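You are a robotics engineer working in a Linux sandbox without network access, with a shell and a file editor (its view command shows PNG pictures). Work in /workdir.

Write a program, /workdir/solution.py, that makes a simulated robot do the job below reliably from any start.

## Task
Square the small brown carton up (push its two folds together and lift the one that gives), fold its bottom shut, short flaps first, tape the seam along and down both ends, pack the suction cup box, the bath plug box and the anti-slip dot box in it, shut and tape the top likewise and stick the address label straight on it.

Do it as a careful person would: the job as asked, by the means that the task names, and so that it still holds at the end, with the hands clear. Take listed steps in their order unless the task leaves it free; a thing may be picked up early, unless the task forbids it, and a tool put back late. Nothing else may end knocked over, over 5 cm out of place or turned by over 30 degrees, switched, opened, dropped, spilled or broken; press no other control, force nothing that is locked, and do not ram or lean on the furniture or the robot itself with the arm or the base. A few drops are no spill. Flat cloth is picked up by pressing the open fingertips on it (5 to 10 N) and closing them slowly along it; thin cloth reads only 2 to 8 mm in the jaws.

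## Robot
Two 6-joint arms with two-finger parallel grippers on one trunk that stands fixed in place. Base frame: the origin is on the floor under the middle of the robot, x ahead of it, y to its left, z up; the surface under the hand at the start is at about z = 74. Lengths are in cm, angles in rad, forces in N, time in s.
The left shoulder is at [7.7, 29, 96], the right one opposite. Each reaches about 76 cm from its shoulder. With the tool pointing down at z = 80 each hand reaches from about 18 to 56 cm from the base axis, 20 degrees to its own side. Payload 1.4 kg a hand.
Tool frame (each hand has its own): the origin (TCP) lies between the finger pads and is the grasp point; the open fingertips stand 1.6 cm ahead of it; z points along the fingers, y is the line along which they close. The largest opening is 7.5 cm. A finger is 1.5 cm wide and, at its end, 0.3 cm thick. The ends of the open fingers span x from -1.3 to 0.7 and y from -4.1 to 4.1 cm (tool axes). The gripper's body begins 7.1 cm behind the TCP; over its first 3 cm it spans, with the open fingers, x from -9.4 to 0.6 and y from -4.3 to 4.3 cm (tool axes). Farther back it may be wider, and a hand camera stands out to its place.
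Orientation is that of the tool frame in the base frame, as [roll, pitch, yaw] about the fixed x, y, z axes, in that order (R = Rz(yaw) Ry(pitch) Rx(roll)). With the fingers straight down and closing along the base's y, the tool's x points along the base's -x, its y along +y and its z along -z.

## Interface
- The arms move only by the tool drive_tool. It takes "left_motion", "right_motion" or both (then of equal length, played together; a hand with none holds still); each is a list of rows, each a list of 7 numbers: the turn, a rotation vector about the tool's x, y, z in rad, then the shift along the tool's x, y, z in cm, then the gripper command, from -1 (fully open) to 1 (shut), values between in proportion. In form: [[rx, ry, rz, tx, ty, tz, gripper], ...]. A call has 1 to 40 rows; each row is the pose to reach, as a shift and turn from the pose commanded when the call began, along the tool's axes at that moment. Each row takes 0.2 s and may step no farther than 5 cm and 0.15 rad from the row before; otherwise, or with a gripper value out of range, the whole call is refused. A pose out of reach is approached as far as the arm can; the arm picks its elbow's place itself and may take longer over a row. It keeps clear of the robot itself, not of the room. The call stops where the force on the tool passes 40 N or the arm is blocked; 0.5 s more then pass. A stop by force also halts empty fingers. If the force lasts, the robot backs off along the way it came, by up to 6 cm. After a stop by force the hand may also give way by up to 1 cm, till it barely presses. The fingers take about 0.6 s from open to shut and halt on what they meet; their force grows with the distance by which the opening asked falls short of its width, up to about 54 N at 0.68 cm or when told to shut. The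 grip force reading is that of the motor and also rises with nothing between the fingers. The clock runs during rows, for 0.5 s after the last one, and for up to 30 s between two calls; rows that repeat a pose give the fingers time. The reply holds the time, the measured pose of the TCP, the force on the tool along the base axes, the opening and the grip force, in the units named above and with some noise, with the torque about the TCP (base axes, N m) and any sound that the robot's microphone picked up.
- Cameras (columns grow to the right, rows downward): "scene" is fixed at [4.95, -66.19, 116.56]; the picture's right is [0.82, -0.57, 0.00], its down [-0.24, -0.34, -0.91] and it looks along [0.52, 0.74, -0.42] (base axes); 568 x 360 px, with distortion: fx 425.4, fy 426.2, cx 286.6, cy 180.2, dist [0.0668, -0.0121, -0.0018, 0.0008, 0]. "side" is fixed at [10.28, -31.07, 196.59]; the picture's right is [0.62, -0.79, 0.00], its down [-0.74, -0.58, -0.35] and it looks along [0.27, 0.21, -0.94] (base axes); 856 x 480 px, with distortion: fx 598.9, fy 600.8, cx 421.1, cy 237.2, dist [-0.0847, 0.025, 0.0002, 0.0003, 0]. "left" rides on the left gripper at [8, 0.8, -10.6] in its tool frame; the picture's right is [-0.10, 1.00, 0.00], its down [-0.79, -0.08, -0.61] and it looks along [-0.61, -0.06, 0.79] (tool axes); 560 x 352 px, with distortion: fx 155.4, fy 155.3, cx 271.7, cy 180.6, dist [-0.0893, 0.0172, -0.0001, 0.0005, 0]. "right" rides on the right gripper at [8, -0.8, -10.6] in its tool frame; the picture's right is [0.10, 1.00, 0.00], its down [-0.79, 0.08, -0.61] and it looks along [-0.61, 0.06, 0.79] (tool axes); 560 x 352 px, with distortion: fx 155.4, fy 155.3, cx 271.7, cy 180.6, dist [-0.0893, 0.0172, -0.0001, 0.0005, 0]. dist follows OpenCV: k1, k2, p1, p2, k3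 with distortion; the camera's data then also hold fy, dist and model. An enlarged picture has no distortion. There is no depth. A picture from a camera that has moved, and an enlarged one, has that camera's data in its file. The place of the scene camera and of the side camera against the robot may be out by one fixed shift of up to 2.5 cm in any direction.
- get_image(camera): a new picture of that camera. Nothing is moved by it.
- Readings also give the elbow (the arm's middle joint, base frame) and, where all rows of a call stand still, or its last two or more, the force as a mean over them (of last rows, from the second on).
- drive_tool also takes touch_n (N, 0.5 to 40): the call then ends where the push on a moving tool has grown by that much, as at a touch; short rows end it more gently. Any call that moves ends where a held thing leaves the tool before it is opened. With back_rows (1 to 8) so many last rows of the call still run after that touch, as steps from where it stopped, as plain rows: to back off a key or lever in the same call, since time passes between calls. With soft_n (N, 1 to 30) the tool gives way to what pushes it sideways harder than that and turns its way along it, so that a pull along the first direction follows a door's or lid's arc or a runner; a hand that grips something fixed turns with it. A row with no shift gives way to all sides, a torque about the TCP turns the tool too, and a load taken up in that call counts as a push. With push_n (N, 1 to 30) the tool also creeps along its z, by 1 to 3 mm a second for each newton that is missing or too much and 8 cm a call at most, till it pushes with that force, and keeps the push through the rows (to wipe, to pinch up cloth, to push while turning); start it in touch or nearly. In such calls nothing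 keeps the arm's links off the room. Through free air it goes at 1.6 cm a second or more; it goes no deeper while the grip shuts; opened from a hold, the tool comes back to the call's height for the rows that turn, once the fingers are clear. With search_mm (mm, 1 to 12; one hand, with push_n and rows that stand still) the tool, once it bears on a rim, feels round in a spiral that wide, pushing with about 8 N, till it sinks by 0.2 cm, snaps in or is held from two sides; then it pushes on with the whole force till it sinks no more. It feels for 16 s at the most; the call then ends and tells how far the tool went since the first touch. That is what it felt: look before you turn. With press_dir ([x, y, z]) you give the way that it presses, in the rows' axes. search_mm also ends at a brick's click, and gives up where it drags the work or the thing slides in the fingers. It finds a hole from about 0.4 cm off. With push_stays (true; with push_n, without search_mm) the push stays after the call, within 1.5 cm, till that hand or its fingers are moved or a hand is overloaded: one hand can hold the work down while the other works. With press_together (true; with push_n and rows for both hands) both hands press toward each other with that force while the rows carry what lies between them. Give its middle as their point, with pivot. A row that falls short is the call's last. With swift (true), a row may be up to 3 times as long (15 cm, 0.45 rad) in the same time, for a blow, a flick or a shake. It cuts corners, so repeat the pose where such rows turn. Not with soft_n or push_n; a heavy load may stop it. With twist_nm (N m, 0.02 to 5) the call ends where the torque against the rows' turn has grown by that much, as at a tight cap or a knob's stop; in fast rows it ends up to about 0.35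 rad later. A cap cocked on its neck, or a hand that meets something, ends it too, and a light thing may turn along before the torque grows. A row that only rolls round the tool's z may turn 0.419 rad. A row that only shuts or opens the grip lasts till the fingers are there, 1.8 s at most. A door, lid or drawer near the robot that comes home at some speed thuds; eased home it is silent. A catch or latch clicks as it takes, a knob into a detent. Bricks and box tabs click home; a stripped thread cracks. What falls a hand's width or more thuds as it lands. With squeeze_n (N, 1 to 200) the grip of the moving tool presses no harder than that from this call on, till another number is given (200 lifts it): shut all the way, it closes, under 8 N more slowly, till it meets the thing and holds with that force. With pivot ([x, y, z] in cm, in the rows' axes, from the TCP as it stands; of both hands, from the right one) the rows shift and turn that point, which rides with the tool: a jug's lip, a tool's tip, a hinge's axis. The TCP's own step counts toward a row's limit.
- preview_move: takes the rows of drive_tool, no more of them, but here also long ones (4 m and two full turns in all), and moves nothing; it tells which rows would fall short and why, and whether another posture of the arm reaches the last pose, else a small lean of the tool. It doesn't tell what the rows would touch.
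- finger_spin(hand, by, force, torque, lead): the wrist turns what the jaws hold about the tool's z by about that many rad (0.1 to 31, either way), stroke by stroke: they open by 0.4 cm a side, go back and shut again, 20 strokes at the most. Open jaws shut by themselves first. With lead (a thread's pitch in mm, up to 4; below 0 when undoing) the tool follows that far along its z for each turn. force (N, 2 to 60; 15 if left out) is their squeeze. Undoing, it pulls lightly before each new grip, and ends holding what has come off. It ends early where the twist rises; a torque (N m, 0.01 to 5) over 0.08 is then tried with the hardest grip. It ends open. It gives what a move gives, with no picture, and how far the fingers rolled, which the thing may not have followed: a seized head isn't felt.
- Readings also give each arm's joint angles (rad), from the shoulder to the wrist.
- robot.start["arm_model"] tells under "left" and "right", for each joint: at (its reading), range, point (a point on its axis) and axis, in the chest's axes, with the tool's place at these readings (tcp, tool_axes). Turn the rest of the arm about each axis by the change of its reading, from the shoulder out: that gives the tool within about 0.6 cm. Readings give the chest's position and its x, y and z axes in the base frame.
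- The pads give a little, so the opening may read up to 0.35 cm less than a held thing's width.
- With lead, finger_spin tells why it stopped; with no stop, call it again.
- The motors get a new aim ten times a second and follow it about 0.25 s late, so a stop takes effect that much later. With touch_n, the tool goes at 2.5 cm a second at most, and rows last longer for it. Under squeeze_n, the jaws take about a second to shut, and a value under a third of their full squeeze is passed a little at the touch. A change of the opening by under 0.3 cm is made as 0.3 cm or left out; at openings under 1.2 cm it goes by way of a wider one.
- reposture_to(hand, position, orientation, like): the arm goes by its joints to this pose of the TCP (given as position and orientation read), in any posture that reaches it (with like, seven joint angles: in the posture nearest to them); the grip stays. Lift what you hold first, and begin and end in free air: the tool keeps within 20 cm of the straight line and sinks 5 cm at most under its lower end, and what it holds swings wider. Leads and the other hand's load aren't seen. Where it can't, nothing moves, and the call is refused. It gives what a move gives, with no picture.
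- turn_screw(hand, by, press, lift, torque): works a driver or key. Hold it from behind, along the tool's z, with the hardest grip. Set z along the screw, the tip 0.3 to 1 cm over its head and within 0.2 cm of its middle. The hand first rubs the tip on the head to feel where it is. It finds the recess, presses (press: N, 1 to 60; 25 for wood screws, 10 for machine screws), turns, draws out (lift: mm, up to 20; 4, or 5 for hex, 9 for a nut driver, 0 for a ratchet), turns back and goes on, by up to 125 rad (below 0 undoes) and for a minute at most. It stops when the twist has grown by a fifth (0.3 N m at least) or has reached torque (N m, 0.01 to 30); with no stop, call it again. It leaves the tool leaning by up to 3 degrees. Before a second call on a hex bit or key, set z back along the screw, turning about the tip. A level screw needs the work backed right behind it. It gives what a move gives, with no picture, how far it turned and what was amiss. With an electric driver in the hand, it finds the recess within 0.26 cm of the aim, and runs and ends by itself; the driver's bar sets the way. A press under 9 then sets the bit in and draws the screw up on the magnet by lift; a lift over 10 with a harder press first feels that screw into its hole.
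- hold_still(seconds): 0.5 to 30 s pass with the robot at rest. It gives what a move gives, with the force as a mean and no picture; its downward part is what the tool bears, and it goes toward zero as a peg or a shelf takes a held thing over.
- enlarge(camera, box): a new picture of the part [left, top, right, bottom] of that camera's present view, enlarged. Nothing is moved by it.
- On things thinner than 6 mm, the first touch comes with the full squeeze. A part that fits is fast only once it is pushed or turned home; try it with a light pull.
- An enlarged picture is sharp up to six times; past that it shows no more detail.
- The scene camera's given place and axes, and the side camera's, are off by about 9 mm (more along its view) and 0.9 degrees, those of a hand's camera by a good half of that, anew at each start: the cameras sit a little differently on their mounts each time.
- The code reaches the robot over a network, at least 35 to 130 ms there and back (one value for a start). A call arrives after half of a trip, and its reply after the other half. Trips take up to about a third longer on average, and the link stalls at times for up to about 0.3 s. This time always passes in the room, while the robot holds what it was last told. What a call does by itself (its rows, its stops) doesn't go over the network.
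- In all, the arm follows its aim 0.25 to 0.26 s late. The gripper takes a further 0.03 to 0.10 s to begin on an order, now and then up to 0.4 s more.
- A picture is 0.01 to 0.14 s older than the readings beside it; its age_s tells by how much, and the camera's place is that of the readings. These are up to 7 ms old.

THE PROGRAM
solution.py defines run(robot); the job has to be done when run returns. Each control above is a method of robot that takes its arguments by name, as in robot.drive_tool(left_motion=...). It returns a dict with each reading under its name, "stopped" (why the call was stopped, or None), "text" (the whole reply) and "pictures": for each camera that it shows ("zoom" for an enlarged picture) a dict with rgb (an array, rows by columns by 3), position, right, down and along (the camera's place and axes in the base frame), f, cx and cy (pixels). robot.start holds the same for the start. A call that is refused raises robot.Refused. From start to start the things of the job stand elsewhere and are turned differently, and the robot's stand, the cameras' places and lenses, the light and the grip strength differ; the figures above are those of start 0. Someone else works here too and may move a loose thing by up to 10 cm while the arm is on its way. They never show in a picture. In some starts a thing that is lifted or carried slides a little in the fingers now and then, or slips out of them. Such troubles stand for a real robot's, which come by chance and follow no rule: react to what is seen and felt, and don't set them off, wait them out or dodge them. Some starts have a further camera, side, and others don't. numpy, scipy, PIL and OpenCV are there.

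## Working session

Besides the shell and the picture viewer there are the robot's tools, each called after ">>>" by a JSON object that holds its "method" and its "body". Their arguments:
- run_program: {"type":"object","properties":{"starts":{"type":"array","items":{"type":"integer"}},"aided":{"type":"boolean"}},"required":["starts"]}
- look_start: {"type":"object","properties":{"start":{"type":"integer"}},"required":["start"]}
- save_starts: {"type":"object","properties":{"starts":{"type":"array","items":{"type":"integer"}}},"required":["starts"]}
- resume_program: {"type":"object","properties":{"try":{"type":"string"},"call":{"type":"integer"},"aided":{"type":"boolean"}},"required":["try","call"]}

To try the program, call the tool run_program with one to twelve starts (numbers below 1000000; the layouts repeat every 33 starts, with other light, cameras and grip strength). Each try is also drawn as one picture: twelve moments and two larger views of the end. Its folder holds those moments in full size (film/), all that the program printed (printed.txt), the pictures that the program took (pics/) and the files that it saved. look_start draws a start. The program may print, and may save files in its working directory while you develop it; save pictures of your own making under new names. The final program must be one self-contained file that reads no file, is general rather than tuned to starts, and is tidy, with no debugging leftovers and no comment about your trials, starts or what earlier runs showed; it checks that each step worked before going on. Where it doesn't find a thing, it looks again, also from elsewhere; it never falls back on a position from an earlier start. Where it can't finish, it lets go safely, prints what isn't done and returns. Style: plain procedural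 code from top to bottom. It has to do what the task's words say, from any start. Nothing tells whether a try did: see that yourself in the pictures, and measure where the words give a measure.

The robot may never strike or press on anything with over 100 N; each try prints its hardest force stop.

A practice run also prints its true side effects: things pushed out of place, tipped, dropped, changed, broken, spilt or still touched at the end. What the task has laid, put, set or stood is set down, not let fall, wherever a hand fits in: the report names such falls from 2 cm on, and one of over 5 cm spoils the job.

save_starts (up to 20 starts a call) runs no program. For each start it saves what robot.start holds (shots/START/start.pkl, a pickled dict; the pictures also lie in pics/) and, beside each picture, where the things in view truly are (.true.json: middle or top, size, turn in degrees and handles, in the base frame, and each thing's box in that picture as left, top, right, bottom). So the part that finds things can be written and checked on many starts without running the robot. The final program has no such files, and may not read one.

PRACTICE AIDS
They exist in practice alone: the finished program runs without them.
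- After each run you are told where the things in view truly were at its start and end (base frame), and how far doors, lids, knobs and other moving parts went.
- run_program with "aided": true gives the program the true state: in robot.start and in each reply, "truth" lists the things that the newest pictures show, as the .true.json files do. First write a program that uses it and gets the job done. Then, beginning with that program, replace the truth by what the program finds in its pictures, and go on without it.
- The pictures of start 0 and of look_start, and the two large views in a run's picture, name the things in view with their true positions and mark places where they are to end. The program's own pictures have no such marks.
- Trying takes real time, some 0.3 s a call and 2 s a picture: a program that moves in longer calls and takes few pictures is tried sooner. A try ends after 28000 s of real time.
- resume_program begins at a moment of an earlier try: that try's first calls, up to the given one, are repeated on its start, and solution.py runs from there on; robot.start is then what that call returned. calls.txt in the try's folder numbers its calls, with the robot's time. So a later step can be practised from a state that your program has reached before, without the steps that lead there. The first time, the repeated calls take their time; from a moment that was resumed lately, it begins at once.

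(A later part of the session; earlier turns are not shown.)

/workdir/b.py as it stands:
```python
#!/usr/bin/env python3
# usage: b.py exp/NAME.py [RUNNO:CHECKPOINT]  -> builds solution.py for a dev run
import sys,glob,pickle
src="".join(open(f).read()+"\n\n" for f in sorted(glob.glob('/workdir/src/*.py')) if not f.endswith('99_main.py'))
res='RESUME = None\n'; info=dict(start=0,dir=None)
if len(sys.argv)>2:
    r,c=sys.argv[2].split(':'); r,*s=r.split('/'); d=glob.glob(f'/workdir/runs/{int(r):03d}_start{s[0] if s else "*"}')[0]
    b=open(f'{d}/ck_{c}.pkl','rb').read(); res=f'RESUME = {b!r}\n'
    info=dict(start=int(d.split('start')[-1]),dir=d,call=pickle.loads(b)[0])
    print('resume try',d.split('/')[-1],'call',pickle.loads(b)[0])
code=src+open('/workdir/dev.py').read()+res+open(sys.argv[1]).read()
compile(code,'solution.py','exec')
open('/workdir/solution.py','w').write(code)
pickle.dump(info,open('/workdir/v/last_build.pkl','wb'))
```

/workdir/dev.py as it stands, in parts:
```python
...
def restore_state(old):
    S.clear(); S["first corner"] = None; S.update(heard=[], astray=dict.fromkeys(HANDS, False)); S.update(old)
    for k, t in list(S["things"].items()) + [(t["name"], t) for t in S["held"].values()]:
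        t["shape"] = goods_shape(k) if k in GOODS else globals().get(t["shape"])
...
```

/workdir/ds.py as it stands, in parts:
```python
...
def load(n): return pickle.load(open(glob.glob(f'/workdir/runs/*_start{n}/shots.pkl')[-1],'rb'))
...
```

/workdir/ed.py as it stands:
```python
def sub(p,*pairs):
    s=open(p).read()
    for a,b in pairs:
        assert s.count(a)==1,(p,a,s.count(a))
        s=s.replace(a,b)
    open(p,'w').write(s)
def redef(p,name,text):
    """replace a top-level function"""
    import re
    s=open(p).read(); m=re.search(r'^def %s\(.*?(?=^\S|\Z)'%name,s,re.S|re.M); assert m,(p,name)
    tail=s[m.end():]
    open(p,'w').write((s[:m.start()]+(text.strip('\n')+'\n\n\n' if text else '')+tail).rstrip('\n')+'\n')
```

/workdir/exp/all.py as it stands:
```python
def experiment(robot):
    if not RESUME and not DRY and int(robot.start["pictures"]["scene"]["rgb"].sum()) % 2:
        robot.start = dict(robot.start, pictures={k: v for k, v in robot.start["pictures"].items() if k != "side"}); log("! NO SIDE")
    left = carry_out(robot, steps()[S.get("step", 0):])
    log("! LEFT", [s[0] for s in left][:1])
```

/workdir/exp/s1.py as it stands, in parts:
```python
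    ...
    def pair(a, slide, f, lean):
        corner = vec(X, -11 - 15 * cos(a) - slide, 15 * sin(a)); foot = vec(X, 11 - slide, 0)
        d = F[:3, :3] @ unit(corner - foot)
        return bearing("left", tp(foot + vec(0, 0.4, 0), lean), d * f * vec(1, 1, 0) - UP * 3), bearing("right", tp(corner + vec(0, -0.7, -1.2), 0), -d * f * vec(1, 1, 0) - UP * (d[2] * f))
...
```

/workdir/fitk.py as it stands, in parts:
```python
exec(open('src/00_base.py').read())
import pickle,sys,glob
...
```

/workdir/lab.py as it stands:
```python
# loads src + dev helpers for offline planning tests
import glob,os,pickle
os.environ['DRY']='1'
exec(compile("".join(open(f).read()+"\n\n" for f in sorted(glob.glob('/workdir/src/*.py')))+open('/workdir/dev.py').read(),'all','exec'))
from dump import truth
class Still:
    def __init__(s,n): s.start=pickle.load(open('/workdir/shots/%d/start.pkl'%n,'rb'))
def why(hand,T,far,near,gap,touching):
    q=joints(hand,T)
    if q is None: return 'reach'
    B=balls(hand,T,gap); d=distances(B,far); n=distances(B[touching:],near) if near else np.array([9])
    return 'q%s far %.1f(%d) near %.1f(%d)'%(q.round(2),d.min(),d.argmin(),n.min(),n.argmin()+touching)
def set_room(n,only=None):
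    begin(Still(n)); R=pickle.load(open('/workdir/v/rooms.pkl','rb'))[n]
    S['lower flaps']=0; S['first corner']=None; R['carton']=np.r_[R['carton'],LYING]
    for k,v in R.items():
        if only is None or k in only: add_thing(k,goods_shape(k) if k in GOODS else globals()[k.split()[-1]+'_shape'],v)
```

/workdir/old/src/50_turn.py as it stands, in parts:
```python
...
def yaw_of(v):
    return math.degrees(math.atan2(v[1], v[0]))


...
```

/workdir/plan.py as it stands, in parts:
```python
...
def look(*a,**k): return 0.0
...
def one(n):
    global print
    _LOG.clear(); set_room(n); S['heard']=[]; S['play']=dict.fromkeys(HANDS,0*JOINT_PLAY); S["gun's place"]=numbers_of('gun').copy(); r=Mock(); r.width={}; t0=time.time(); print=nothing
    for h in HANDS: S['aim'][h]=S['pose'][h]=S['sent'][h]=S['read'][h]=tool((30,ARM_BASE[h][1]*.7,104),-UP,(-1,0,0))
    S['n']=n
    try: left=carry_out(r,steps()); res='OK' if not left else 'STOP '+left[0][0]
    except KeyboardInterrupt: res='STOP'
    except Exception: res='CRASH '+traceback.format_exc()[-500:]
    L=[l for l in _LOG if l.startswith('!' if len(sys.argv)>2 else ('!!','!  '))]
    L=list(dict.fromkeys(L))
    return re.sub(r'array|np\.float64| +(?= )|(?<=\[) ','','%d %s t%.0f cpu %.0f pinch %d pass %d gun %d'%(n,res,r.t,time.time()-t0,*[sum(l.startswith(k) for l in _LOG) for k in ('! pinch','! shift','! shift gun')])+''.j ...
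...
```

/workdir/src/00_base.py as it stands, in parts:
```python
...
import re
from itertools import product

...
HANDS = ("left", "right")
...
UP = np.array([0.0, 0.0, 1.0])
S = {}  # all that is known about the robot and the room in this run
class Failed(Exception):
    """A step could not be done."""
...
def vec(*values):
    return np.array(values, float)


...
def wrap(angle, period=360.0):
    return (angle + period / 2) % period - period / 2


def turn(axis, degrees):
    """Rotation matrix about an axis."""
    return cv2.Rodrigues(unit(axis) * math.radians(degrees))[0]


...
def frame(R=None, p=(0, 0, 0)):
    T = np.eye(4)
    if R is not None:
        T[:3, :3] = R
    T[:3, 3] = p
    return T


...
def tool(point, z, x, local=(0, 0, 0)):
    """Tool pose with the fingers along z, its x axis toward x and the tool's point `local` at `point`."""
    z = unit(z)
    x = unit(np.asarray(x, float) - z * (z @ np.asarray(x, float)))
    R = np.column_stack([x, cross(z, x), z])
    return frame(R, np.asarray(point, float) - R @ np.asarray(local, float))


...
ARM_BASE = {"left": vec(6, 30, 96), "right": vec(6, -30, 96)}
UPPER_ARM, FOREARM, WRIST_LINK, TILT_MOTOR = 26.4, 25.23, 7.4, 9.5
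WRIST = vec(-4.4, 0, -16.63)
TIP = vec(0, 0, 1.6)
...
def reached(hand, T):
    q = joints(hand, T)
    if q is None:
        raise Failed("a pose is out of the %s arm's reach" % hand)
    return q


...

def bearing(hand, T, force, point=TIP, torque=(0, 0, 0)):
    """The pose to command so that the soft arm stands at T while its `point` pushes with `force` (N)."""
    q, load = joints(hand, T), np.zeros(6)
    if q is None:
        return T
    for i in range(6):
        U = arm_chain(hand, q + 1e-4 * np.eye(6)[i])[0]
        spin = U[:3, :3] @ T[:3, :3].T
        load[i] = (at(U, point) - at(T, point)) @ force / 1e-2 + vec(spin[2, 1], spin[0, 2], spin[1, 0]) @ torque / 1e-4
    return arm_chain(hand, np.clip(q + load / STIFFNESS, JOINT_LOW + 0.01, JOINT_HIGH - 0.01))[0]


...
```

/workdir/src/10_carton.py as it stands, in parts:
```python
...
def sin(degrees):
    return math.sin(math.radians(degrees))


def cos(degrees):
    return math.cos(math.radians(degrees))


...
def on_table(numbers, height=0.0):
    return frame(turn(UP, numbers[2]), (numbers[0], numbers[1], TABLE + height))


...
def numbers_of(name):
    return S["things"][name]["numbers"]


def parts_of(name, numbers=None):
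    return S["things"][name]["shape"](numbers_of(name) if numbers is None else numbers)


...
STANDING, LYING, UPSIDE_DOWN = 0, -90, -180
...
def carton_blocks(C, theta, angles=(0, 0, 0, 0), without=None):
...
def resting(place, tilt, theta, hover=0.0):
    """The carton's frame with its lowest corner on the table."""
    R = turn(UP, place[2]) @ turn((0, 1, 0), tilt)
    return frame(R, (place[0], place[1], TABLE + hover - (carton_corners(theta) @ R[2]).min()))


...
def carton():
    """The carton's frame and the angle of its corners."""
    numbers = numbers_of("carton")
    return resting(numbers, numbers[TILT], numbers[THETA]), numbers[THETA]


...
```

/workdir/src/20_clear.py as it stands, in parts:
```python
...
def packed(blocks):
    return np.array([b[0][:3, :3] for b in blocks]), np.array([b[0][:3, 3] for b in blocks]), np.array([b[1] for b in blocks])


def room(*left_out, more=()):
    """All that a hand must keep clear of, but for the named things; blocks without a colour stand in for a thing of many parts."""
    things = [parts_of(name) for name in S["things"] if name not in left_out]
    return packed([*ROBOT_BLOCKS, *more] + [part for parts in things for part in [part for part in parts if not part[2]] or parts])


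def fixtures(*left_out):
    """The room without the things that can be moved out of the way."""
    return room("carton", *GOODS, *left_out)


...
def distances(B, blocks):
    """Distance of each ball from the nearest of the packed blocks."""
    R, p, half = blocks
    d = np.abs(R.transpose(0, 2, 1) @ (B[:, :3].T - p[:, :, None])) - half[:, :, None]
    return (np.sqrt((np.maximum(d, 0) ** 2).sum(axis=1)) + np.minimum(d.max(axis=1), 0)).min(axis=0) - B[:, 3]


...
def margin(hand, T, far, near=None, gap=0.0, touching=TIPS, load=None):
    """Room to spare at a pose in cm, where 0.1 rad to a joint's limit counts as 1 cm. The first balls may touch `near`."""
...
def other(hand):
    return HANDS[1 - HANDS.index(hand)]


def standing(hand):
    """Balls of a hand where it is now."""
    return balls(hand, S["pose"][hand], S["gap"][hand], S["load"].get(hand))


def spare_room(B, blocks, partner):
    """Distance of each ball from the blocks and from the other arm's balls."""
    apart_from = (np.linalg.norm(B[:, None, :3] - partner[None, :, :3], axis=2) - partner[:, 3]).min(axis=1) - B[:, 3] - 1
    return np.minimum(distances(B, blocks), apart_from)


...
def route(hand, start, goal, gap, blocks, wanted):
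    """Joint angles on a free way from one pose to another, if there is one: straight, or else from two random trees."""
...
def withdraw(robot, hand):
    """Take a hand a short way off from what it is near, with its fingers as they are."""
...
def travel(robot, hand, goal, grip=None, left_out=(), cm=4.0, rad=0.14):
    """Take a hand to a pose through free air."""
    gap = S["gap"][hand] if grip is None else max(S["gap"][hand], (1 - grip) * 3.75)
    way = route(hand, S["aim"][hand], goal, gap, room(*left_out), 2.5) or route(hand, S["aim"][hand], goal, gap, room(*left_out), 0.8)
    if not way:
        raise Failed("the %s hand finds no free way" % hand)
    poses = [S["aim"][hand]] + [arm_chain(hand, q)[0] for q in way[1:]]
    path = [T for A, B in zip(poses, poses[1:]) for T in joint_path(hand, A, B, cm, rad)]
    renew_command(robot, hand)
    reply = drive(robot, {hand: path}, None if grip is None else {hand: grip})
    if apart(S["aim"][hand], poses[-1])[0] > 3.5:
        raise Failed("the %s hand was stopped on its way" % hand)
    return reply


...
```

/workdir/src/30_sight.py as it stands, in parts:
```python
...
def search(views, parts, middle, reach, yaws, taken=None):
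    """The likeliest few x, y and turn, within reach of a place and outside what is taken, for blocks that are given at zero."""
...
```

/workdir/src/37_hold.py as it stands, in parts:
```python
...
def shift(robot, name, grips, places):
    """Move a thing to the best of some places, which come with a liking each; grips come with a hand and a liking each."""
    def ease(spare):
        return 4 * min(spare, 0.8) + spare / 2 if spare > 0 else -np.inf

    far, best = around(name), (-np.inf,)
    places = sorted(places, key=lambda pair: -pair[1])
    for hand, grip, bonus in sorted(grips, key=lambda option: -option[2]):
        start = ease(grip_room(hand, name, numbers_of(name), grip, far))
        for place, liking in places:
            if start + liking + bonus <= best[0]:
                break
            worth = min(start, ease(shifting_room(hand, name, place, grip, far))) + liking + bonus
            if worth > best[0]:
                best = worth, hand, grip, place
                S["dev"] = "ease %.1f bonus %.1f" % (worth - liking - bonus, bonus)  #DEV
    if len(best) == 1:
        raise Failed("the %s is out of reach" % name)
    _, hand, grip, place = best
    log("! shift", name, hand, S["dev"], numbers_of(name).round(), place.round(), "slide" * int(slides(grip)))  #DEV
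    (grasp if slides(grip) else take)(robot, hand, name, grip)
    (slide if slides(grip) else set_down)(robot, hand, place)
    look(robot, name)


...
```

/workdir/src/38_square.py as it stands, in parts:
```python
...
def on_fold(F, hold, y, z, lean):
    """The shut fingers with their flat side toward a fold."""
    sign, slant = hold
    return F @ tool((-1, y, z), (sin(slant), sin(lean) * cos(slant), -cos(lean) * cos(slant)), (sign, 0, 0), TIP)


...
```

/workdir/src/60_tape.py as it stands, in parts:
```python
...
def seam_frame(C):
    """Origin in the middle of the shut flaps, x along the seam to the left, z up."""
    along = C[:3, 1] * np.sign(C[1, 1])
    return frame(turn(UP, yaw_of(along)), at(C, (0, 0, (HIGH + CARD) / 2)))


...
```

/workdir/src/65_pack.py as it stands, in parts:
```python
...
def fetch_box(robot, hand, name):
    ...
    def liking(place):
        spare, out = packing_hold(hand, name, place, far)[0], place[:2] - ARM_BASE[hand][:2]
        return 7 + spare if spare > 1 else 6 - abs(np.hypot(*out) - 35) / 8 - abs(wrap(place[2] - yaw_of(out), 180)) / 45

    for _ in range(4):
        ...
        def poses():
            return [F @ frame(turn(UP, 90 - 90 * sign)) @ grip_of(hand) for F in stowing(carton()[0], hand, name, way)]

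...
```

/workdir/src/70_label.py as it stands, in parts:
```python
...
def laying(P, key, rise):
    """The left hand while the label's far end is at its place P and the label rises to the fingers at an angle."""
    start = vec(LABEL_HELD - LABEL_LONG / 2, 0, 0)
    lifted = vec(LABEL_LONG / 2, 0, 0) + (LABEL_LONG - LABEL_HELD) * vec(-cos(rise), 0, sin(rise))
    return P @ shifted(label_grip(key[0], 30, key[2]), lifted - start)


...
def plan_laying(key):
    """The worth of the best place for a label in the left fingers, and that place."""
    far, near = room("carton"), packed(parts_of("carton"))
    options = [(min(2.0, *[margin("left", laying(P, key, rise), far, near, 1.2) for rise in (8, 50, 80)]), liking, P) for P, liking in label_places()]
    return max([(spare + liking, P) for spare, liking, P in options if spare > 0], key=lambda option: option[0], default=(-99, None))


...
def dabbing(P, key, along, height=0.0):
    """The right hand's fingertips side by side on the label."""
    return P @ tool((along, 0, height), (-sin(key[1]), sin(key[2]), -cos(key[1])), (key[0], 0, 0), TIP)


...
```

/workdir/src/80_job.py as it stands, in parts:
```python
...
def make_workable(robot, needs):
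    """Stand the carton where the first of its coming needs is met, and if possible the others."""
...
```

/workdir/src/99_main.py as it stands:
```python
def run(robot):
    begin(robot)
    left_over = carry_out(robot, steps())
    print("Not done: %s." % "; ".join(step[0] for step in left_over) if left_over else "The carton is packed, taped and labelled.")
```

```bash
cd /workdir && cat src/70_label.py | sed -n '1,200p'
```

```text
# ---------------------------------------------------------------- the label
# The label's frame: origin in its middle, x from its free end into the feeder, z out of its printed face.

LABEL_LONG, LABEL_WIDE, FEEDER_HIGH = 10.0, 6.0, 7.5
LABEL_HELD = 1.4  # so much of its end lies between the fingers


def feeder_shape(numbers):
    L = on_table(numbers, FEEDER_HIGH)
    return [block(L @ frame(None, (0, 0, 0.02)), (LABEL_LONG, LABEL_WIDE, 0.04), "white"), block(L @ frame(None, (3.77, 0, -FEEDER_HIGH / 2)), (10.6, 11.7, FEEDER_HIGH), "dark")]


def label_grip(sign, lean, swing, straight=False):
    """Tool pose on the label's end, which it bends by `lean` until the label is free and lies straight."""
    z = vec(cos(swing), sin(swing), 0)
    return frame(turn((0, 1, 0), 0 if straight else lean), (LABEL_HELD - LABEL_LONG / 2, 0, 0)) @ tool((0, 0, 0), z, sign * cross(UP, z), TIP)


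def laying(P, key, rise):
    """The left hand while the label's far end is at its place P and the label rises to the fingers at an angle."""
    start = vec(LABEL_HELD - LABEL_LONG / 2, 0, 0)
    lifted = vec(LABEL_LONG / 2, 0, 0) + (LABEL_LONG - LABEL_HELD) * vec(-cos(rise), 0, sin(rise))
    return P @ shifted(label_grip(key[0], 30, key[2]), lifted - start)


def label_places():
    """The places for the label on the carton's top, square to its edges, with a liking each."""
    B = seam_frame(carton()[0])
    return [(B @ frame(turn(UP, yaw), (0, across, 0)), liking) for yaw, across, liking in ((180, 3.1, 0), (180, -3.1, -0.3), (-90, 0, -1))]


def plan_laying(key):
    """The worth of the best place for a label in the left fingers, and that place."""
    far, near = room("carton"), packed(parts_of("carton"))
    options = [(min(2.0, *[margin("left", laying(P, key, rise), far, near, 1.2) for rise in (8, 50, 80)]), liking, P) for P, liking in label_places()]
    return max([(spare + liking, P) for spare, liking, P in options if spare > 0], key=lambda option: option[0], default=(-99, None))


def label_shows(robot, L):
    return shows(robot, "white", at(L, list(product(np.linspace(-3.5, 4, 9), (-2.5, -1.2, 0, 1.2, 2.5), [0.1]))))


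def take_label(robot):
    """Pinch the label's free end with the left hand and peel it off its feeder."""
    look(robot, "carton")
    look(robot, "feeder")
    L, far, near = on_table(numbers_of("feeder"), FEEDER_HIGH), room("feeder"), packed(parts_of("feeder")[1:])

    def peeling(key):
        return [shifted(L @ label_grip(*key), UP * up - L[:3, 0] * back) for up, back in ((0, 4), (0, 0), (2, 0), (5, 1), (10, 5))]

    def worth(key):
        spare = min(2.0, *[margin("left", T, far, near, 3.0) for T in peeling(key)])
        return min(spare, plan_laying(key)[0]) - key[1] / 40 - abs(key[2]) / 30 if spare > 0 else -99

    key = max(product((1, -1), (15, 25, 35, 45, 55), (0, 15, -15, 30, -30)), key=worth)
    log("! label", key, float(worth(key)))  #DEV
    if worth(key) < -9:
        raise Failed("the label or its place is out of reach")
    make_way(robot, "left", *peeling(key))
    travel(robot, "left", peeling(key)[0], gap_command(3))
    confirm(robot, "feeder")
    L = on_table(numbers_of("feeder"), FEEDER_HIGH)
    settle(robot, "left", peeling(key)[1])
    set_grip(robot, "left", SHUT, 5)
    state(robot, "pinched", ["left"]); tr(robot, "address"); snap(robot, "pinched", L[:3, 3], 12, ("scene", "left"))  #DEV
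    S["load"]["left"] = np.array([(*at(inv(label_grip(*key, True)), (x, y, 0)), 1.2) for x in (-2, 1, 4) for y in (-2, 2)])
    move(robot, "left", *peeling(key)[2:], cm=0.7)
    tr(robot, "address"); snap(robot, "peeled", L[:3, 3] + UP * 5, 14, ("scene", "left"))  #DEV
    if np.median(label_shows(robot, L) or [0]) > 0.4:
        del S["load"]["left"]
        raise Failed("the label stays on its feeder")
    S["label's grip"] = key


def dabbing(P, key, along, height=0.0):
    """The right hand's fingertips side by side on the label."""
    return P @ tool((along, 0, height), (-sin(key[1]), sin(key[2]), -cos(key[1])), (key[0], 0, 0), TIP)


def stick_label(robot):
    """Lay the label's far end on the carton, hold it down with the right fingertips, let go and press it on all along."""
    if "left" not in S["load"]:
        raise Failed("the label is lost")
    look(robot, "carton")
    key, far, near = S["label's grip"], room("carton"), packed(parts_of("carton"))
    P = plan_laying(key)[1]
    if P is None:
        raise Failed("the label's place is out of reach")

    def worth(press):
        spare = min(2.0, *[margin("right", dabbing(P, press, along), far, near, 4.0) for along in (4.5, -4.5)])
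        if spare > -1:
            spare = min(spare, between(balls("left", laying(P, key, 8), 1.2), balls("right", dabbing(P, press, 0), 2.0)))
        return spare - (abs(press[1] - 15) + abs(press[2])) / 40

    def dab(along):
        return [dabbing(P, press, along, 1.5), dabbing(P, press, along), bearing("right", dabbing(P, press, along), -UP * 7)]

    press, on_top = max(product((1, -1), (-15, 0, 15, 30), (0, 20, -20)), key=worth), inv(seam_frame(carton()[0])) @ P
    make_way(robot, "left", laying(P, key, 30))
    travel(robot, "left", shifted(laying(P, key, 30), UP * 4))
    confirm(robot, "carton")
    P = seam_frame(carton()[0]) @ on_top
    tr(robot, "address"); snap(robot, "over", P[:3, 3], 14)  #DEV
    settle(robot, "left", shifted(laying(P, key, 30), UP * 2.5))
    move(robot, "left", *[laying(P, key, rise) for rise in (30, 20, 10)], cm=0.6)
    tr(robot, "address"); snap(robot, "laid", P[:3, 3], 14)  #DEV
    travel(robot, "right", dabbing(P, press, 3.5, 3), gap_command(2))
    move(robot, "right", *dab(3.5), cm=0.8)
    move(robot, "right", *dab(3.5)[::-1], *dab(0.5), cm=0.8)
    del S["load"]["left"]
    set_grip(robot, "left", gap_command(1.3))
    move(robot, "left", shifted(laying(P, key, 10), UP * 0.5 - P[:3, 0] * 4), cm=0.6)
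    withdraw(robot, "left")
    move(robot, "right", *dab(0.5)[::-1])
    set_grip(robot, "right", gap_command(3.6))
    for along in (-2, -4.2, 0, 2, 4.2):
        move(robot, "right", *dab(along), cm=0.8)
        move(robot, "right", *dab(along)[::-1], cm=0.8)
    move(robot, "right", dabbing(P, press, 4.2, 6))
    tr(robot, "address"); snap(robot, "done", P[:3, 3], 14, ("scene", "right")); log("want", P[:3, 3], yaw_of(P[:3, 0]))  #DEV
    if max(label_shows(robot, P), default=1) < 0.3:
        raise Failed("the label is not on the carton")
```

```bash
cd /workdir && export OMP_NUM_THREADS=1 && cat > e1.py <<'EOF'
from ed import *
redef('src/70_label.py','label_places','''def dabbing(P, key, along, height=0.0):
    """The right hand's fingertips side by side on the label."""
    return P @ tool((along, 0, height), (-sin(key[1]), sin(key[2]), -cos(key[1])), (key[0], 0, 0), TIP)


def dabbing_room(P, key, far, near):
    return min(2.0, *[margin("right", dabbing(P, key, along, height), far, near, 4.0) for along, height in ((4.5, 0), (-4.5, 0), (4.5, 6))])


def label_places(C, far, near):
    """The places for the label on the carton's top, square to its edges, where the right hand can press it on; with a liking each."""
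    places = [(seam_frame(C) @ frame(turn(UP, yaw), (0, across, 0)), liking) for yaw, across, liking in ((180, 3.1, 0), (180, -3.1, -0.3), (-90, 0, -1))]
    return [(P, liking) for P, liking in places if any(dabbing_room(P, key, far, near) > 0.3 for key in DABS)]
''')
redef('src/70_label.py','plan_laying','''def plan_laying(C, key):
    """The worth of the best place for a label in the left fingers, and that place."""
    far, near = fixtures(), packed(carton_blocks(C, 90, [90] * 4))
    options = [(min(2.0, *[margin("left", laying(P, key, rise), far, near, 1.2) for rise in (8, 50, 80)]), liking, P) for P, liking in label_places(C, far, near)]
    return max([(spare + liking, P) for spare, liking, P in options if spare > 0], key=lambda option: option[0], default=(-99, None))


def labelling_room(C, _):
    return min(plan_laying(C, (sign, 0, 0))[0] for sign in (1, -1)) + 1
''')
s=open('src/70_label.py').read()
i=s.rindex('def dabbing('); j=s.index('def stick_label')
s=s[:i]+s[j:]
open('src/70_label.py','w').write(s)
sub('src/70_label.py',('''lies between the fingers
''','''lies between the fingers
DABS = list(product((1, -1), (15, 0, 30, -15), (0, 20, -20, 40, -40)))  # the ways round and the leans of the hand that presses it on
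'''),('''    look(robot, "carton")
    look(robot, "feeder")''','''    make_workable(robot, [labelling_room])
    look(robot, "feeder")'''),('min(spare, plan_laying(key)[0])','min(spare, plan_laying(carton()[0], key)[0])'),('P = plan_laying(key)[1]','P = plan_laying(carton()[0], key)[1]'),
('''spare = min(2.0, *[margin("right", dabbing(P, press, along), far, near, 4.0) for along in (4.5, -4.5)])''','spare = dabbing_room(P, press, far, near)'),
('max(product((1, -1), (-15, 0, 15, 30), (0, 20, -20)), key=worth)','max(DABS, key=worth)'))
sub('src/65_pack.py',('''        return 7 + spare if spare > 1 else 6 - abs(np.hypot(*out) - 35) / 8 - abs(wrap(place[2] - yaw_of(out), 180)) / 45
''','''        if spare > 1:
            return 15 + spare
        return np.hypot(*(place - numbers_of(name))[:2]) > 4 and 7 - abs(np.hypot(*out) - 35) / 8 - abs(wrap(place[2] - yaw_of(out), 180)) / 45
'''))
sub('src/37_hold.py',('''    places = sorted(places, key=lambda pair: -pair[1])
''','''    places = sorted(places, key=lambda pair: -pair[1])
    feet = np.array([on_table(place) for place, _ in places]).reshape(-1, 4, 4)
'''),('''        for place, liking in places:
            if start''','''        for place, liking in compress(places, within_reach(hand, feet @ grip)):
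            if start'''))
sub('src/00_base.py',('import product','import compress, product'),('''def bearing(hand''','''def within_reach(hand, poses):
    """Which of many tool poses are not plainly too far off."""
    return np.linalg.norm(poses[:, :3, :3] @ (WRIST - WRIST_LINK * UP) + poses[:, :3, 3] - ARM_BASE[hand], axis=1) < UPPER_ARM + FOREARM + 3


def bearing(hand'''))
EOF
python e1.py; cat > k36.py <<'EOF'
exec(open('/workdir/lab.py').read())
restore_state(pickle.load(open('/workdir/v/mock23.pkl','rb')))
print(numbers_of('carton'))
for h in HANDS:
    B=standing(h); d=spare_room(B,room(),standing(other(h))); print(h,S['aim'][h][:3,3],S['gap'][h],reached(h,S['aim'][h]),d.min(),d.argmin())
    for k in S['things']:
        d=distances(B,packed(parts_of(k)))
        if d.min()<2: print(k,d.min(),d.argmin())
for p in ((42,-8,46),(46,16,70),(48,8,58),(46,-10,58),(40,-10,46),(36,-6,46),(48,-22,40)):
    C=resting(vec(*p),STANDING,90); print(p,[round(float(plan_laying(C,(s,0,0))[0]),1) for s in (1,-1)])
EOF
python k36.py; sed -n '/^def carry_by_flap/,/^def /p' src/50_turn.py
```

```text
[ 49.48   7.18  27.48  86.    -0.     0.    -0.    -0.   -90.  ]
left [34.87 32.5  81.01] 0.3 [ 0.55  0.42  2.37  0.17 -0.87 -0.1 ] 0.19109016405644685 6
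feeder 0.19109016405644685 6
right [ 30. -33.  99.] 0.3 [-0.11  0.05  1.73  1.36  0.   -0.11] 5.9196813829329695 50
(42, -8, 46) [1.8, 1.8]
(46, 16, 70) [1.8, 1.8]
(48, 8, 58) [1.8, 1.8]
(46, -10, 58) [1.8, 1.8]
(40, -10, 46) [1.8, 1.8]
(36, -6, 46) [1.8, 1.8]
(48, -22, 40) [1.8, 1.8]
def carry_by_flap(robot, places):
    """Take the carton by a flap and stand it at one of some places."""
    plan = plan_pinch(*carton(), places)
    if len(plan) == 1:
        raise Failed("no flap to carry the carton by is in reach")
    _, hand, grip, bend, place = plan
    log("! pinch %.1f" % plan[0], *plan[1:])  #DEV
    clear_away(robot, [bulk(carried(*carton(), place, t), carton()[1]) for t in (0.25, 0.45, 0.7, 1)])
    make_way(robot, hand, *[flap_grip(carried(*carton(), place, t), carton()[1], grip, 0) for t in (0.25, 0.7, 1)])
    travel(robot, hand, flap_grip(*carton(), grip, bend, False, 4), gap_command(6))
    confirm(robot, "carton")
    (C, theta), unmoved = carton(), numbers_of("carton").copy()
    move(robot, hand, flap_grip(C, theta, grip, bend, False))
    drive(robot, {hand: line(S["aim"][hand], flap_grip(C, theta, grip, bend), least=5)}, {hand: SHUT})
    state(robot, "pinched", [hand])  #DEV
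    if S["gap"][hand] > 0.12:
        poses = [flap_grip(carried(C, theta, place, t), theta, grip, bend * max(0, 1 - 4 * t)) for t in np.linspace(0.05, 1, 20)]
        move(robot, hand, *[bearing(hand, T, UP) for T in poses], cm=2, rad=0.1)
        state(robot, "set", [hand]); carton_state(robot)  #DEV
    set_grip(robot, hand, gap_command(2.0))
    set_grip(robot, hand, gap_command(6.0))
    numbers_of("carton")[[0, 1, 2, TILT]] = *place, STANDING
    look(robot, "carton", [unmoved], free=())
    withdraw(robot, hand)
    look(robot, "carton", [unmoved])


def slide_carton(robot, places):
```

```bash
cd /workdir && sed '/^def drag_carton/,/^def lift_fold/{/^def lift_fold/!d}' src/38_square.py
```

```text
# ---------------------------------------------------------------- squaring up
# The floor frame lies under the middle of the lying carton's lower wall, with y toward the left fold.

WING = vec(-3.8, 0, -2.1)  # a point on the fingers' slanting edge


def floor_frame(place, theta):
    return on_table(place) @ frame(None, (0, WIDE / 2 * cos(theta), 0))


def on_fold(F, hold, y, z, lean):
    """The shut fingers with their flat side toward a fold."""
    sign, slant = hold
    return F @ tool((-1, y, z), (sin(slant), sin(lean) * cos(slant), -cos(lean) * cos(slant)), (sign, 0, 0), TIP)


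def hook(F, hold, theta, off=(0, 0, 0)):
    """The right fingers' slanting edge on the carton's upper right corner."""
    lean, slant = np.interp(theta, (50, 80, 100), (20, 0, -12)), hold[1]
    corner = vec(0, -LONG / 2 - CARD - WIDE * cos(theta), 0.6 + WIDE * sin(theta))
    return F @ tool(corner + off, (sin(slant), sin(lean) * cos(slant), -cos(lean) * cos(slant)), (0, -1, 0), WING)


def squaring_poses(work, hand, F, hold):
    """The poses that bound what a hand does in one of the works of squaring up."""
    push = F[:3, 1] * 25
    if hand == "left" and work == "bend":
        return [on_fold(F, hold, y, z, -50) for y, z in ((11.4, 0), (20, 4), (28, 6))]
    if hand == "left":
        return [on_fold(F, hold, 13, 5, -35), on_fold(F, hold, 12, 0, -45), bearing(hand, on_fold(F, hold, 12, 0, -35), -push)]
    if work == "bend":
        return [hook(F, hold, 45, (0, -3, 0)), hook(F, hold, 70, (0, -1.5, 1)), hook(F, hold, 100), hook(F, hold, 140)]
    return [on_fold(F, hold, -28, 0, 0), bearing(hand, on_fold(F, hold, -26, 0, 0), push), on_fold(F, hold, -9, 14, 0), on_fold(F, hold, -24, 9, 0)]


def plan_squaring(work, F):
    """The room to spare for a work and the best hold of each hand."""
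    far, found = fixtures("table"), {}
    for hand in HANDS:
        liked, best = 17 * (work == "bend" and hand == "right"), (-99.0,)
        for hold in sorted(product((-1, 1), range(-30, 41, 5)), key=lambda hold: abs(hold[1] - liked)):
            if 1.5 - abs(hold[1] - liked) / 50 > best[0]:
                spare = min(1.5, *[margin(hand, T, far) for T in squaring_poses(work, hand, F, hold)])
                best = max(best, (spare - abs(hold[1] - liked) / 50, spare, hold))
        found[hand] = best
    return min(spare for _, spare, _ in found.values()), {hand: hold for hand, (_, _, hold) in found.items()}


def squaring_place():
    """The nearest place where the flat carton can well be squared and stood up."""
    here, others, next_places, best = numbers_of("carton")[PLACE], fixtures("table"), work_places([closing_room]), (-99.0,)
    for off in sorted(product(range(-15, 10, 3), range(-12, 28, 3), range(-30, 31, 10)), key=lambda off: np.linalg.norm(off / vec(1, 1, 3))):
        place, cost = here + off, np.linalg.norm(off / vec(1, 1, 3)) / 25 + 0.45 * any(off)
        F = floor_frame(place, 2)
        tests = (lambda: min(over_table(at(F, ((0, 13, 0), (0, -28, 0)))).min() - 6, over_table(place) - 9) / 2,
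                 lambda: carton_clearance(resting(place, LYING, 2), 2, others) + 0.5 * (1 + (not any(off))), lambda: plan_squaring("lift", F)[0],
                 lambda: plan_squaring("bend", F)[0], lambda: pinch_room(resting((*F[:2, 3], place[2]), LYING, 90), next_places) - 0.4)
        spare = 1.2
        for test in tests:
            if spare - cost > best[0]:
                spare = min(spare, test())
        if spare - cost > best[0]:
            best = spare - cost, place
            S["dev"] = spare  #DEV
    log("! squaring place", here.round(), best[1].round(), float(S["dev"]))  #DEV
    return best[1]


def lift_fold(robot):
    """Push the flat carton's folds together and lift the right one as it gives."""
    F = floor_frame(numbers_of("carton"), carton()[1])
    spare, holds = plan_squaring("lift", F)
    log("! lifting", float(spare), holds)  #DEV
    if spare < -0.5:
        raise Failed("the carton's folds are out of reach")
    clear_away(robot, cubes(balls("left", on_fold(F, holds["left"], 13, 0, -35))))
    travel_both(robot, {"left": on_fold(F, holds["left"], 13, 5, -35), "right": on_fold(F, holds["right"], -28, 5, 0)}, dict.fromkeys(HANDS, SHUT))
    confirm(robot, "carton")
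    F = floor_frame(numbers_of("carton"), carton()[1]) @ frame(None, (0, 0.8, 0))

    def pushing(theta, force, left=-35, right=0):
        """The left fingers stand on the table as a stop."""
        y, z = -LONG / 2 - WIDE * cos(theta), WIDE * sin(theta)
        _, inward, up = force * unit((0, LONG + WIDE * cos(theta), z))
        return (bearing("left", on_fold(F, holds["left"], LONG / 2 + 0.4, 0, left), F[:3, 1] * (2.5 - inward) - UP * 4.7),
                bearing("right", on_fold(F, holds["right"], y - 0.7, max(0, z - 1.2), right), F[:3, 1] * inward - UP * (up if theta else 2)))

    def push(*keys):
        """Gives the distance between the fingertips."""
        if move_both(robot, *zip(*[pushing(*key) for key in keys]), cm=0.8, rad=0.04)["stopped"]:
            raise Failed("the hands were stopped on the folds")
        carton_state(robot, "push %s span %.2f" % (keys[-1][:2], np.linalg.norm(at(S["pose"]["left"], TIP) - at(S["pose"]["right"], TIP))))  #DEV
        return np.linalg.norm(at(S["pose"]["left"], TIP) - at(S["pose"]["right"], TIP))

    move_both(robot, [on_fold(F, holds["left"], 11.6, 0.5, -35), pushing(0, 2.5)[0]], [on_fold(F, holds["right"], -28.5, z, 0) for z in (0.5, -0.5)], cm=1.5)
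    flat = push((0, 3), (0, 3), (0, 8), (12, 10)) + WIDE * (1 - cos(carton()[1]))
    for left in (-35, -42, -30) if flat > LONG + WIDE - 1.5 else ():
        push((12, 25, left, -12), (13, 25, left, 3), (18, 25, left, -8))
        if push((24, 17), (30, 13), (36, 10)) < flat - 0.6:
            push((45, 9, -45), (60, 7, -45), (75, 6, -45), (90, 5, -45), (100, 5, -45))
            wait(robot, 3)
            push((85, 1, -45), (70, 0, -45), (55, -1, -45), (45, -3, -45))
            break
        push((12, 10))
    else:
        move_both(robot, [on_fold(F, holds["left"], 13, 2, -35)], [on_fold(F, holds["right"], -28.5, 1, 0)], cm=1.0)
    unopened = numbers_of("carton").copy()
    numbers_of("carton")[[0, 1, THETA]] = *at(F, (0, -WIDE / 2 * cos(47), 0))[:2], 47
    look(robot, "carton", [unopened])


def bend_over(robot):
    """Push the opened carton well past square, so that it springs back to about square."""
    theta = carton()[1]
    F = floor_frame(numbers_of("carton"), theta)
    spare, holds = plan_squaring("bend", F)
    left, right = holds["left"], holds["right"]
    log("! bend", float(spare), left, right)  #DEV

    def push(*angles):
        forces = [F[:3, 1] * np.interp(a, (50, 95, 110), (1, 2.5, 1)) - UP * np.interp(a, (50, 85, 100, 120, 150), (0, 1, 7, 6, 4)) for a in angles]
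        move(robot, "right", *[bearing("right", hook(F, right, a), force, WING) for a, force in zip(angles, forces)], cm=0.9)
        carton_state(robot, "hook %d" % angles[-1])  #DEV

    travel(robot, "left", on_fold(F, left, 13, 1, -50), SHUT)
    travel(robot, "right", hook(F, right, theta, (0, -3, 2)), SHUT)
    stop = bearing("left", on_fold(F, left, 11.4, 0, -50), -F[:3, 1] - UP * 3)
    move_both(robot, [on_fold(F, left, 11.8, 0.2, -50), stop], [hook(F, right, theta, (0, -3, 0)), hook(F, right, theta)], cm=1)
    push(*np.linspace(theta, 102, 10))
    move(robot, "left", on_fold(F, left, 20, 4, -50), on_fold(F, left, 28, 6, -50))
    push(*range(106, 143, 4))
    wait(robot, 2)
    move(robot, "right", *[hook(F, right, a, vec(0, -1.5, 1) * min(1, (140 - a) / 60)) for a in range(140, 69, -5)], cm=0.9)
    numbers_of("carton")[[0, 1, THETA]] = *F[:2, 3], 86
    look(robot, "carton", [carton_but(THETA, 60)])


def square_up(robot):
    look(robot, "carton")
    for _ in range(3 if carton()[1] < 30 else 0):
        place = squaring_place()
        if np.allclose(place, numbers_of("carton")[PLACE]):
            break
        drag_carton(robot, place)
    if carton()[1] < 30:
        lift_fold(robot)
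    for _ in range(2):
        if 30 <= carton()[1] < 80:
            bend_over(robot)
    if abs(carton()[1] - 90) > 16:
        raise Failed("the carton does not stay square")
```

```bash
cd /workdir && export OMP_NUM_THREADS=1 && cat > e1.py <<'EOF'
from ed import *
sub('src/38_square.py',('((11.4, 0), (20, 4), (28, 6))','((11.4, 0), (18, 5.5), (26, 11))'),('on_fold(F, left, 20, 4, -50), on_fold(F, left, 28, 6, -50)','on_fold(F, left, 18, 5.5, -50), on_fold(F, left, 26, 11, -50)'))
sub('src/20_clear.py',('''    way = route(hand, S["aim"][hand], goal, gap, room(*left_out), 2.5) or route(hand, S["aim"][hand], goal, gap, room(*left_out), 0.8)
    if not way:
        raise Failed("the %s hand finds no free way" % hand)
''','''    for wanted in (2.5, 0.8, 0.7):
        if wanted < 0.8:
            withdraw(robot, hand)
        way = route(hand, S["aim"][hand], goal, gap, room(*left_out), wanted)
        if way:
            break
    else:
        raise Failed("the %s hand finds no free way" % hand)
'''))
sub('plan.py',("L=list(dict.fromkeys(L))","L=[l for l in dict.fromkeys(L) if len(sys.argv)<3 or re.search(sys.argv[2]+'|^!!|^!  ',l)]"))
EOF
python e1.py; (timeout 3000 python plan.py all "bend (-|0\.[0-4])" > v/plan_all.txt 2>&1 &) ; sleep 570; cat v/plan_all.txt
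```

```text
0 OK t723 cpu 31 pinch 2 pass 6 gun 2
1 OK t675 cpu 237 pinch 4 pass 2 gun 2
2 OK t698 cpu 146 pinch 4 pass 3 gun 2
3 OK t813 cpu 34 pinch 2 pass 7 gun 2
4 OK t740 cpu 36 pinch 2 pass 5 gun 2
5 STOP t79 cpu 48 pinch 0 pass 2 gun 0
 ! bend -12.00 (-1, 5) (1, 15)
 !! FAILED square the carton up a pose is out of the right arm's reach
6 OK t701 cpu 29 pinch 2 pass 5 gun 2
7 OK t735 cpu 33 pinch 2 pass 6 gun 2
8 OK t706 cpu 31 pinch 2 pass 5 gun 2
```

```bash
cd /workdir && sleep 575; tail -n +12 v/plan_all.txt
```

```text
9 OK t764 cpu 312 pinch 2 pass 6 gun 2
10 OK t726 cpu 32 pinch 2 pass 6 gun 2
11 OK t782 cpu 44 pinch 2 pass 7 gun 2
12 OK t661 cpu 30 pinch 2 pass 3 gun 1
13 OK t735 cpu 36 pinch 2 pass 6 gun 2
14 OK t780 cpu 37 pinch 2 pass 7 gun 2
15 OK t699 cpu 31 pinch 2 pass 6 gun 2
16 OK t712 cpu 29 pinch 2 pass 5 gun 2
17 OK t755 cpu 37 pinch 2 pass 7 gun 2
18 OK t719 cpu 30 pinch 2 pass 6 gun 2
19 OK t715 cpu 31 pinch 2 pass 6 gun 2
20 OK t733 cpu 403 pinch 3 pass 5 gun 2
21 OK t722 cpu 29 pinch 2 pass 6 gun 2
22 OK t733 cpu 34 pinch 2 pass 6 gun 2
23 OK t785 cpu 395 pinch 3 pass 5 gun 2
24 OK t752 cpu 37 pinch 2 pass 7 gun 2
25 OK t709 cpu 36 pinch 2 pass 5 gun 2
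26 OK t731 cpu 37 pinch 2 pass 7 gun 2
27 OK t715 cpu 32 pinch 2 pass 6 gun 2
```

```bash
cd /workdir && sleep 75; tail -n 4 v/plan_all.txt; ./b.py exp/all.py; python -c "
for l in (1,2,23,29,9,20,14,17): print(l+33*7,end=' ')"
```

```text
28 OK t824 cpu 48 pinch 2 pass 8 gun 2
29 OK t799 cpu 71 pinch 2 pass 8 gun 1
30 OK t812 cpu 33 pinch 2 pass 7 gun 2
31 OK t746 cpu 29 pinch 2 pass 6 gun 2
232 233 254 260 240 251 245 248 
```

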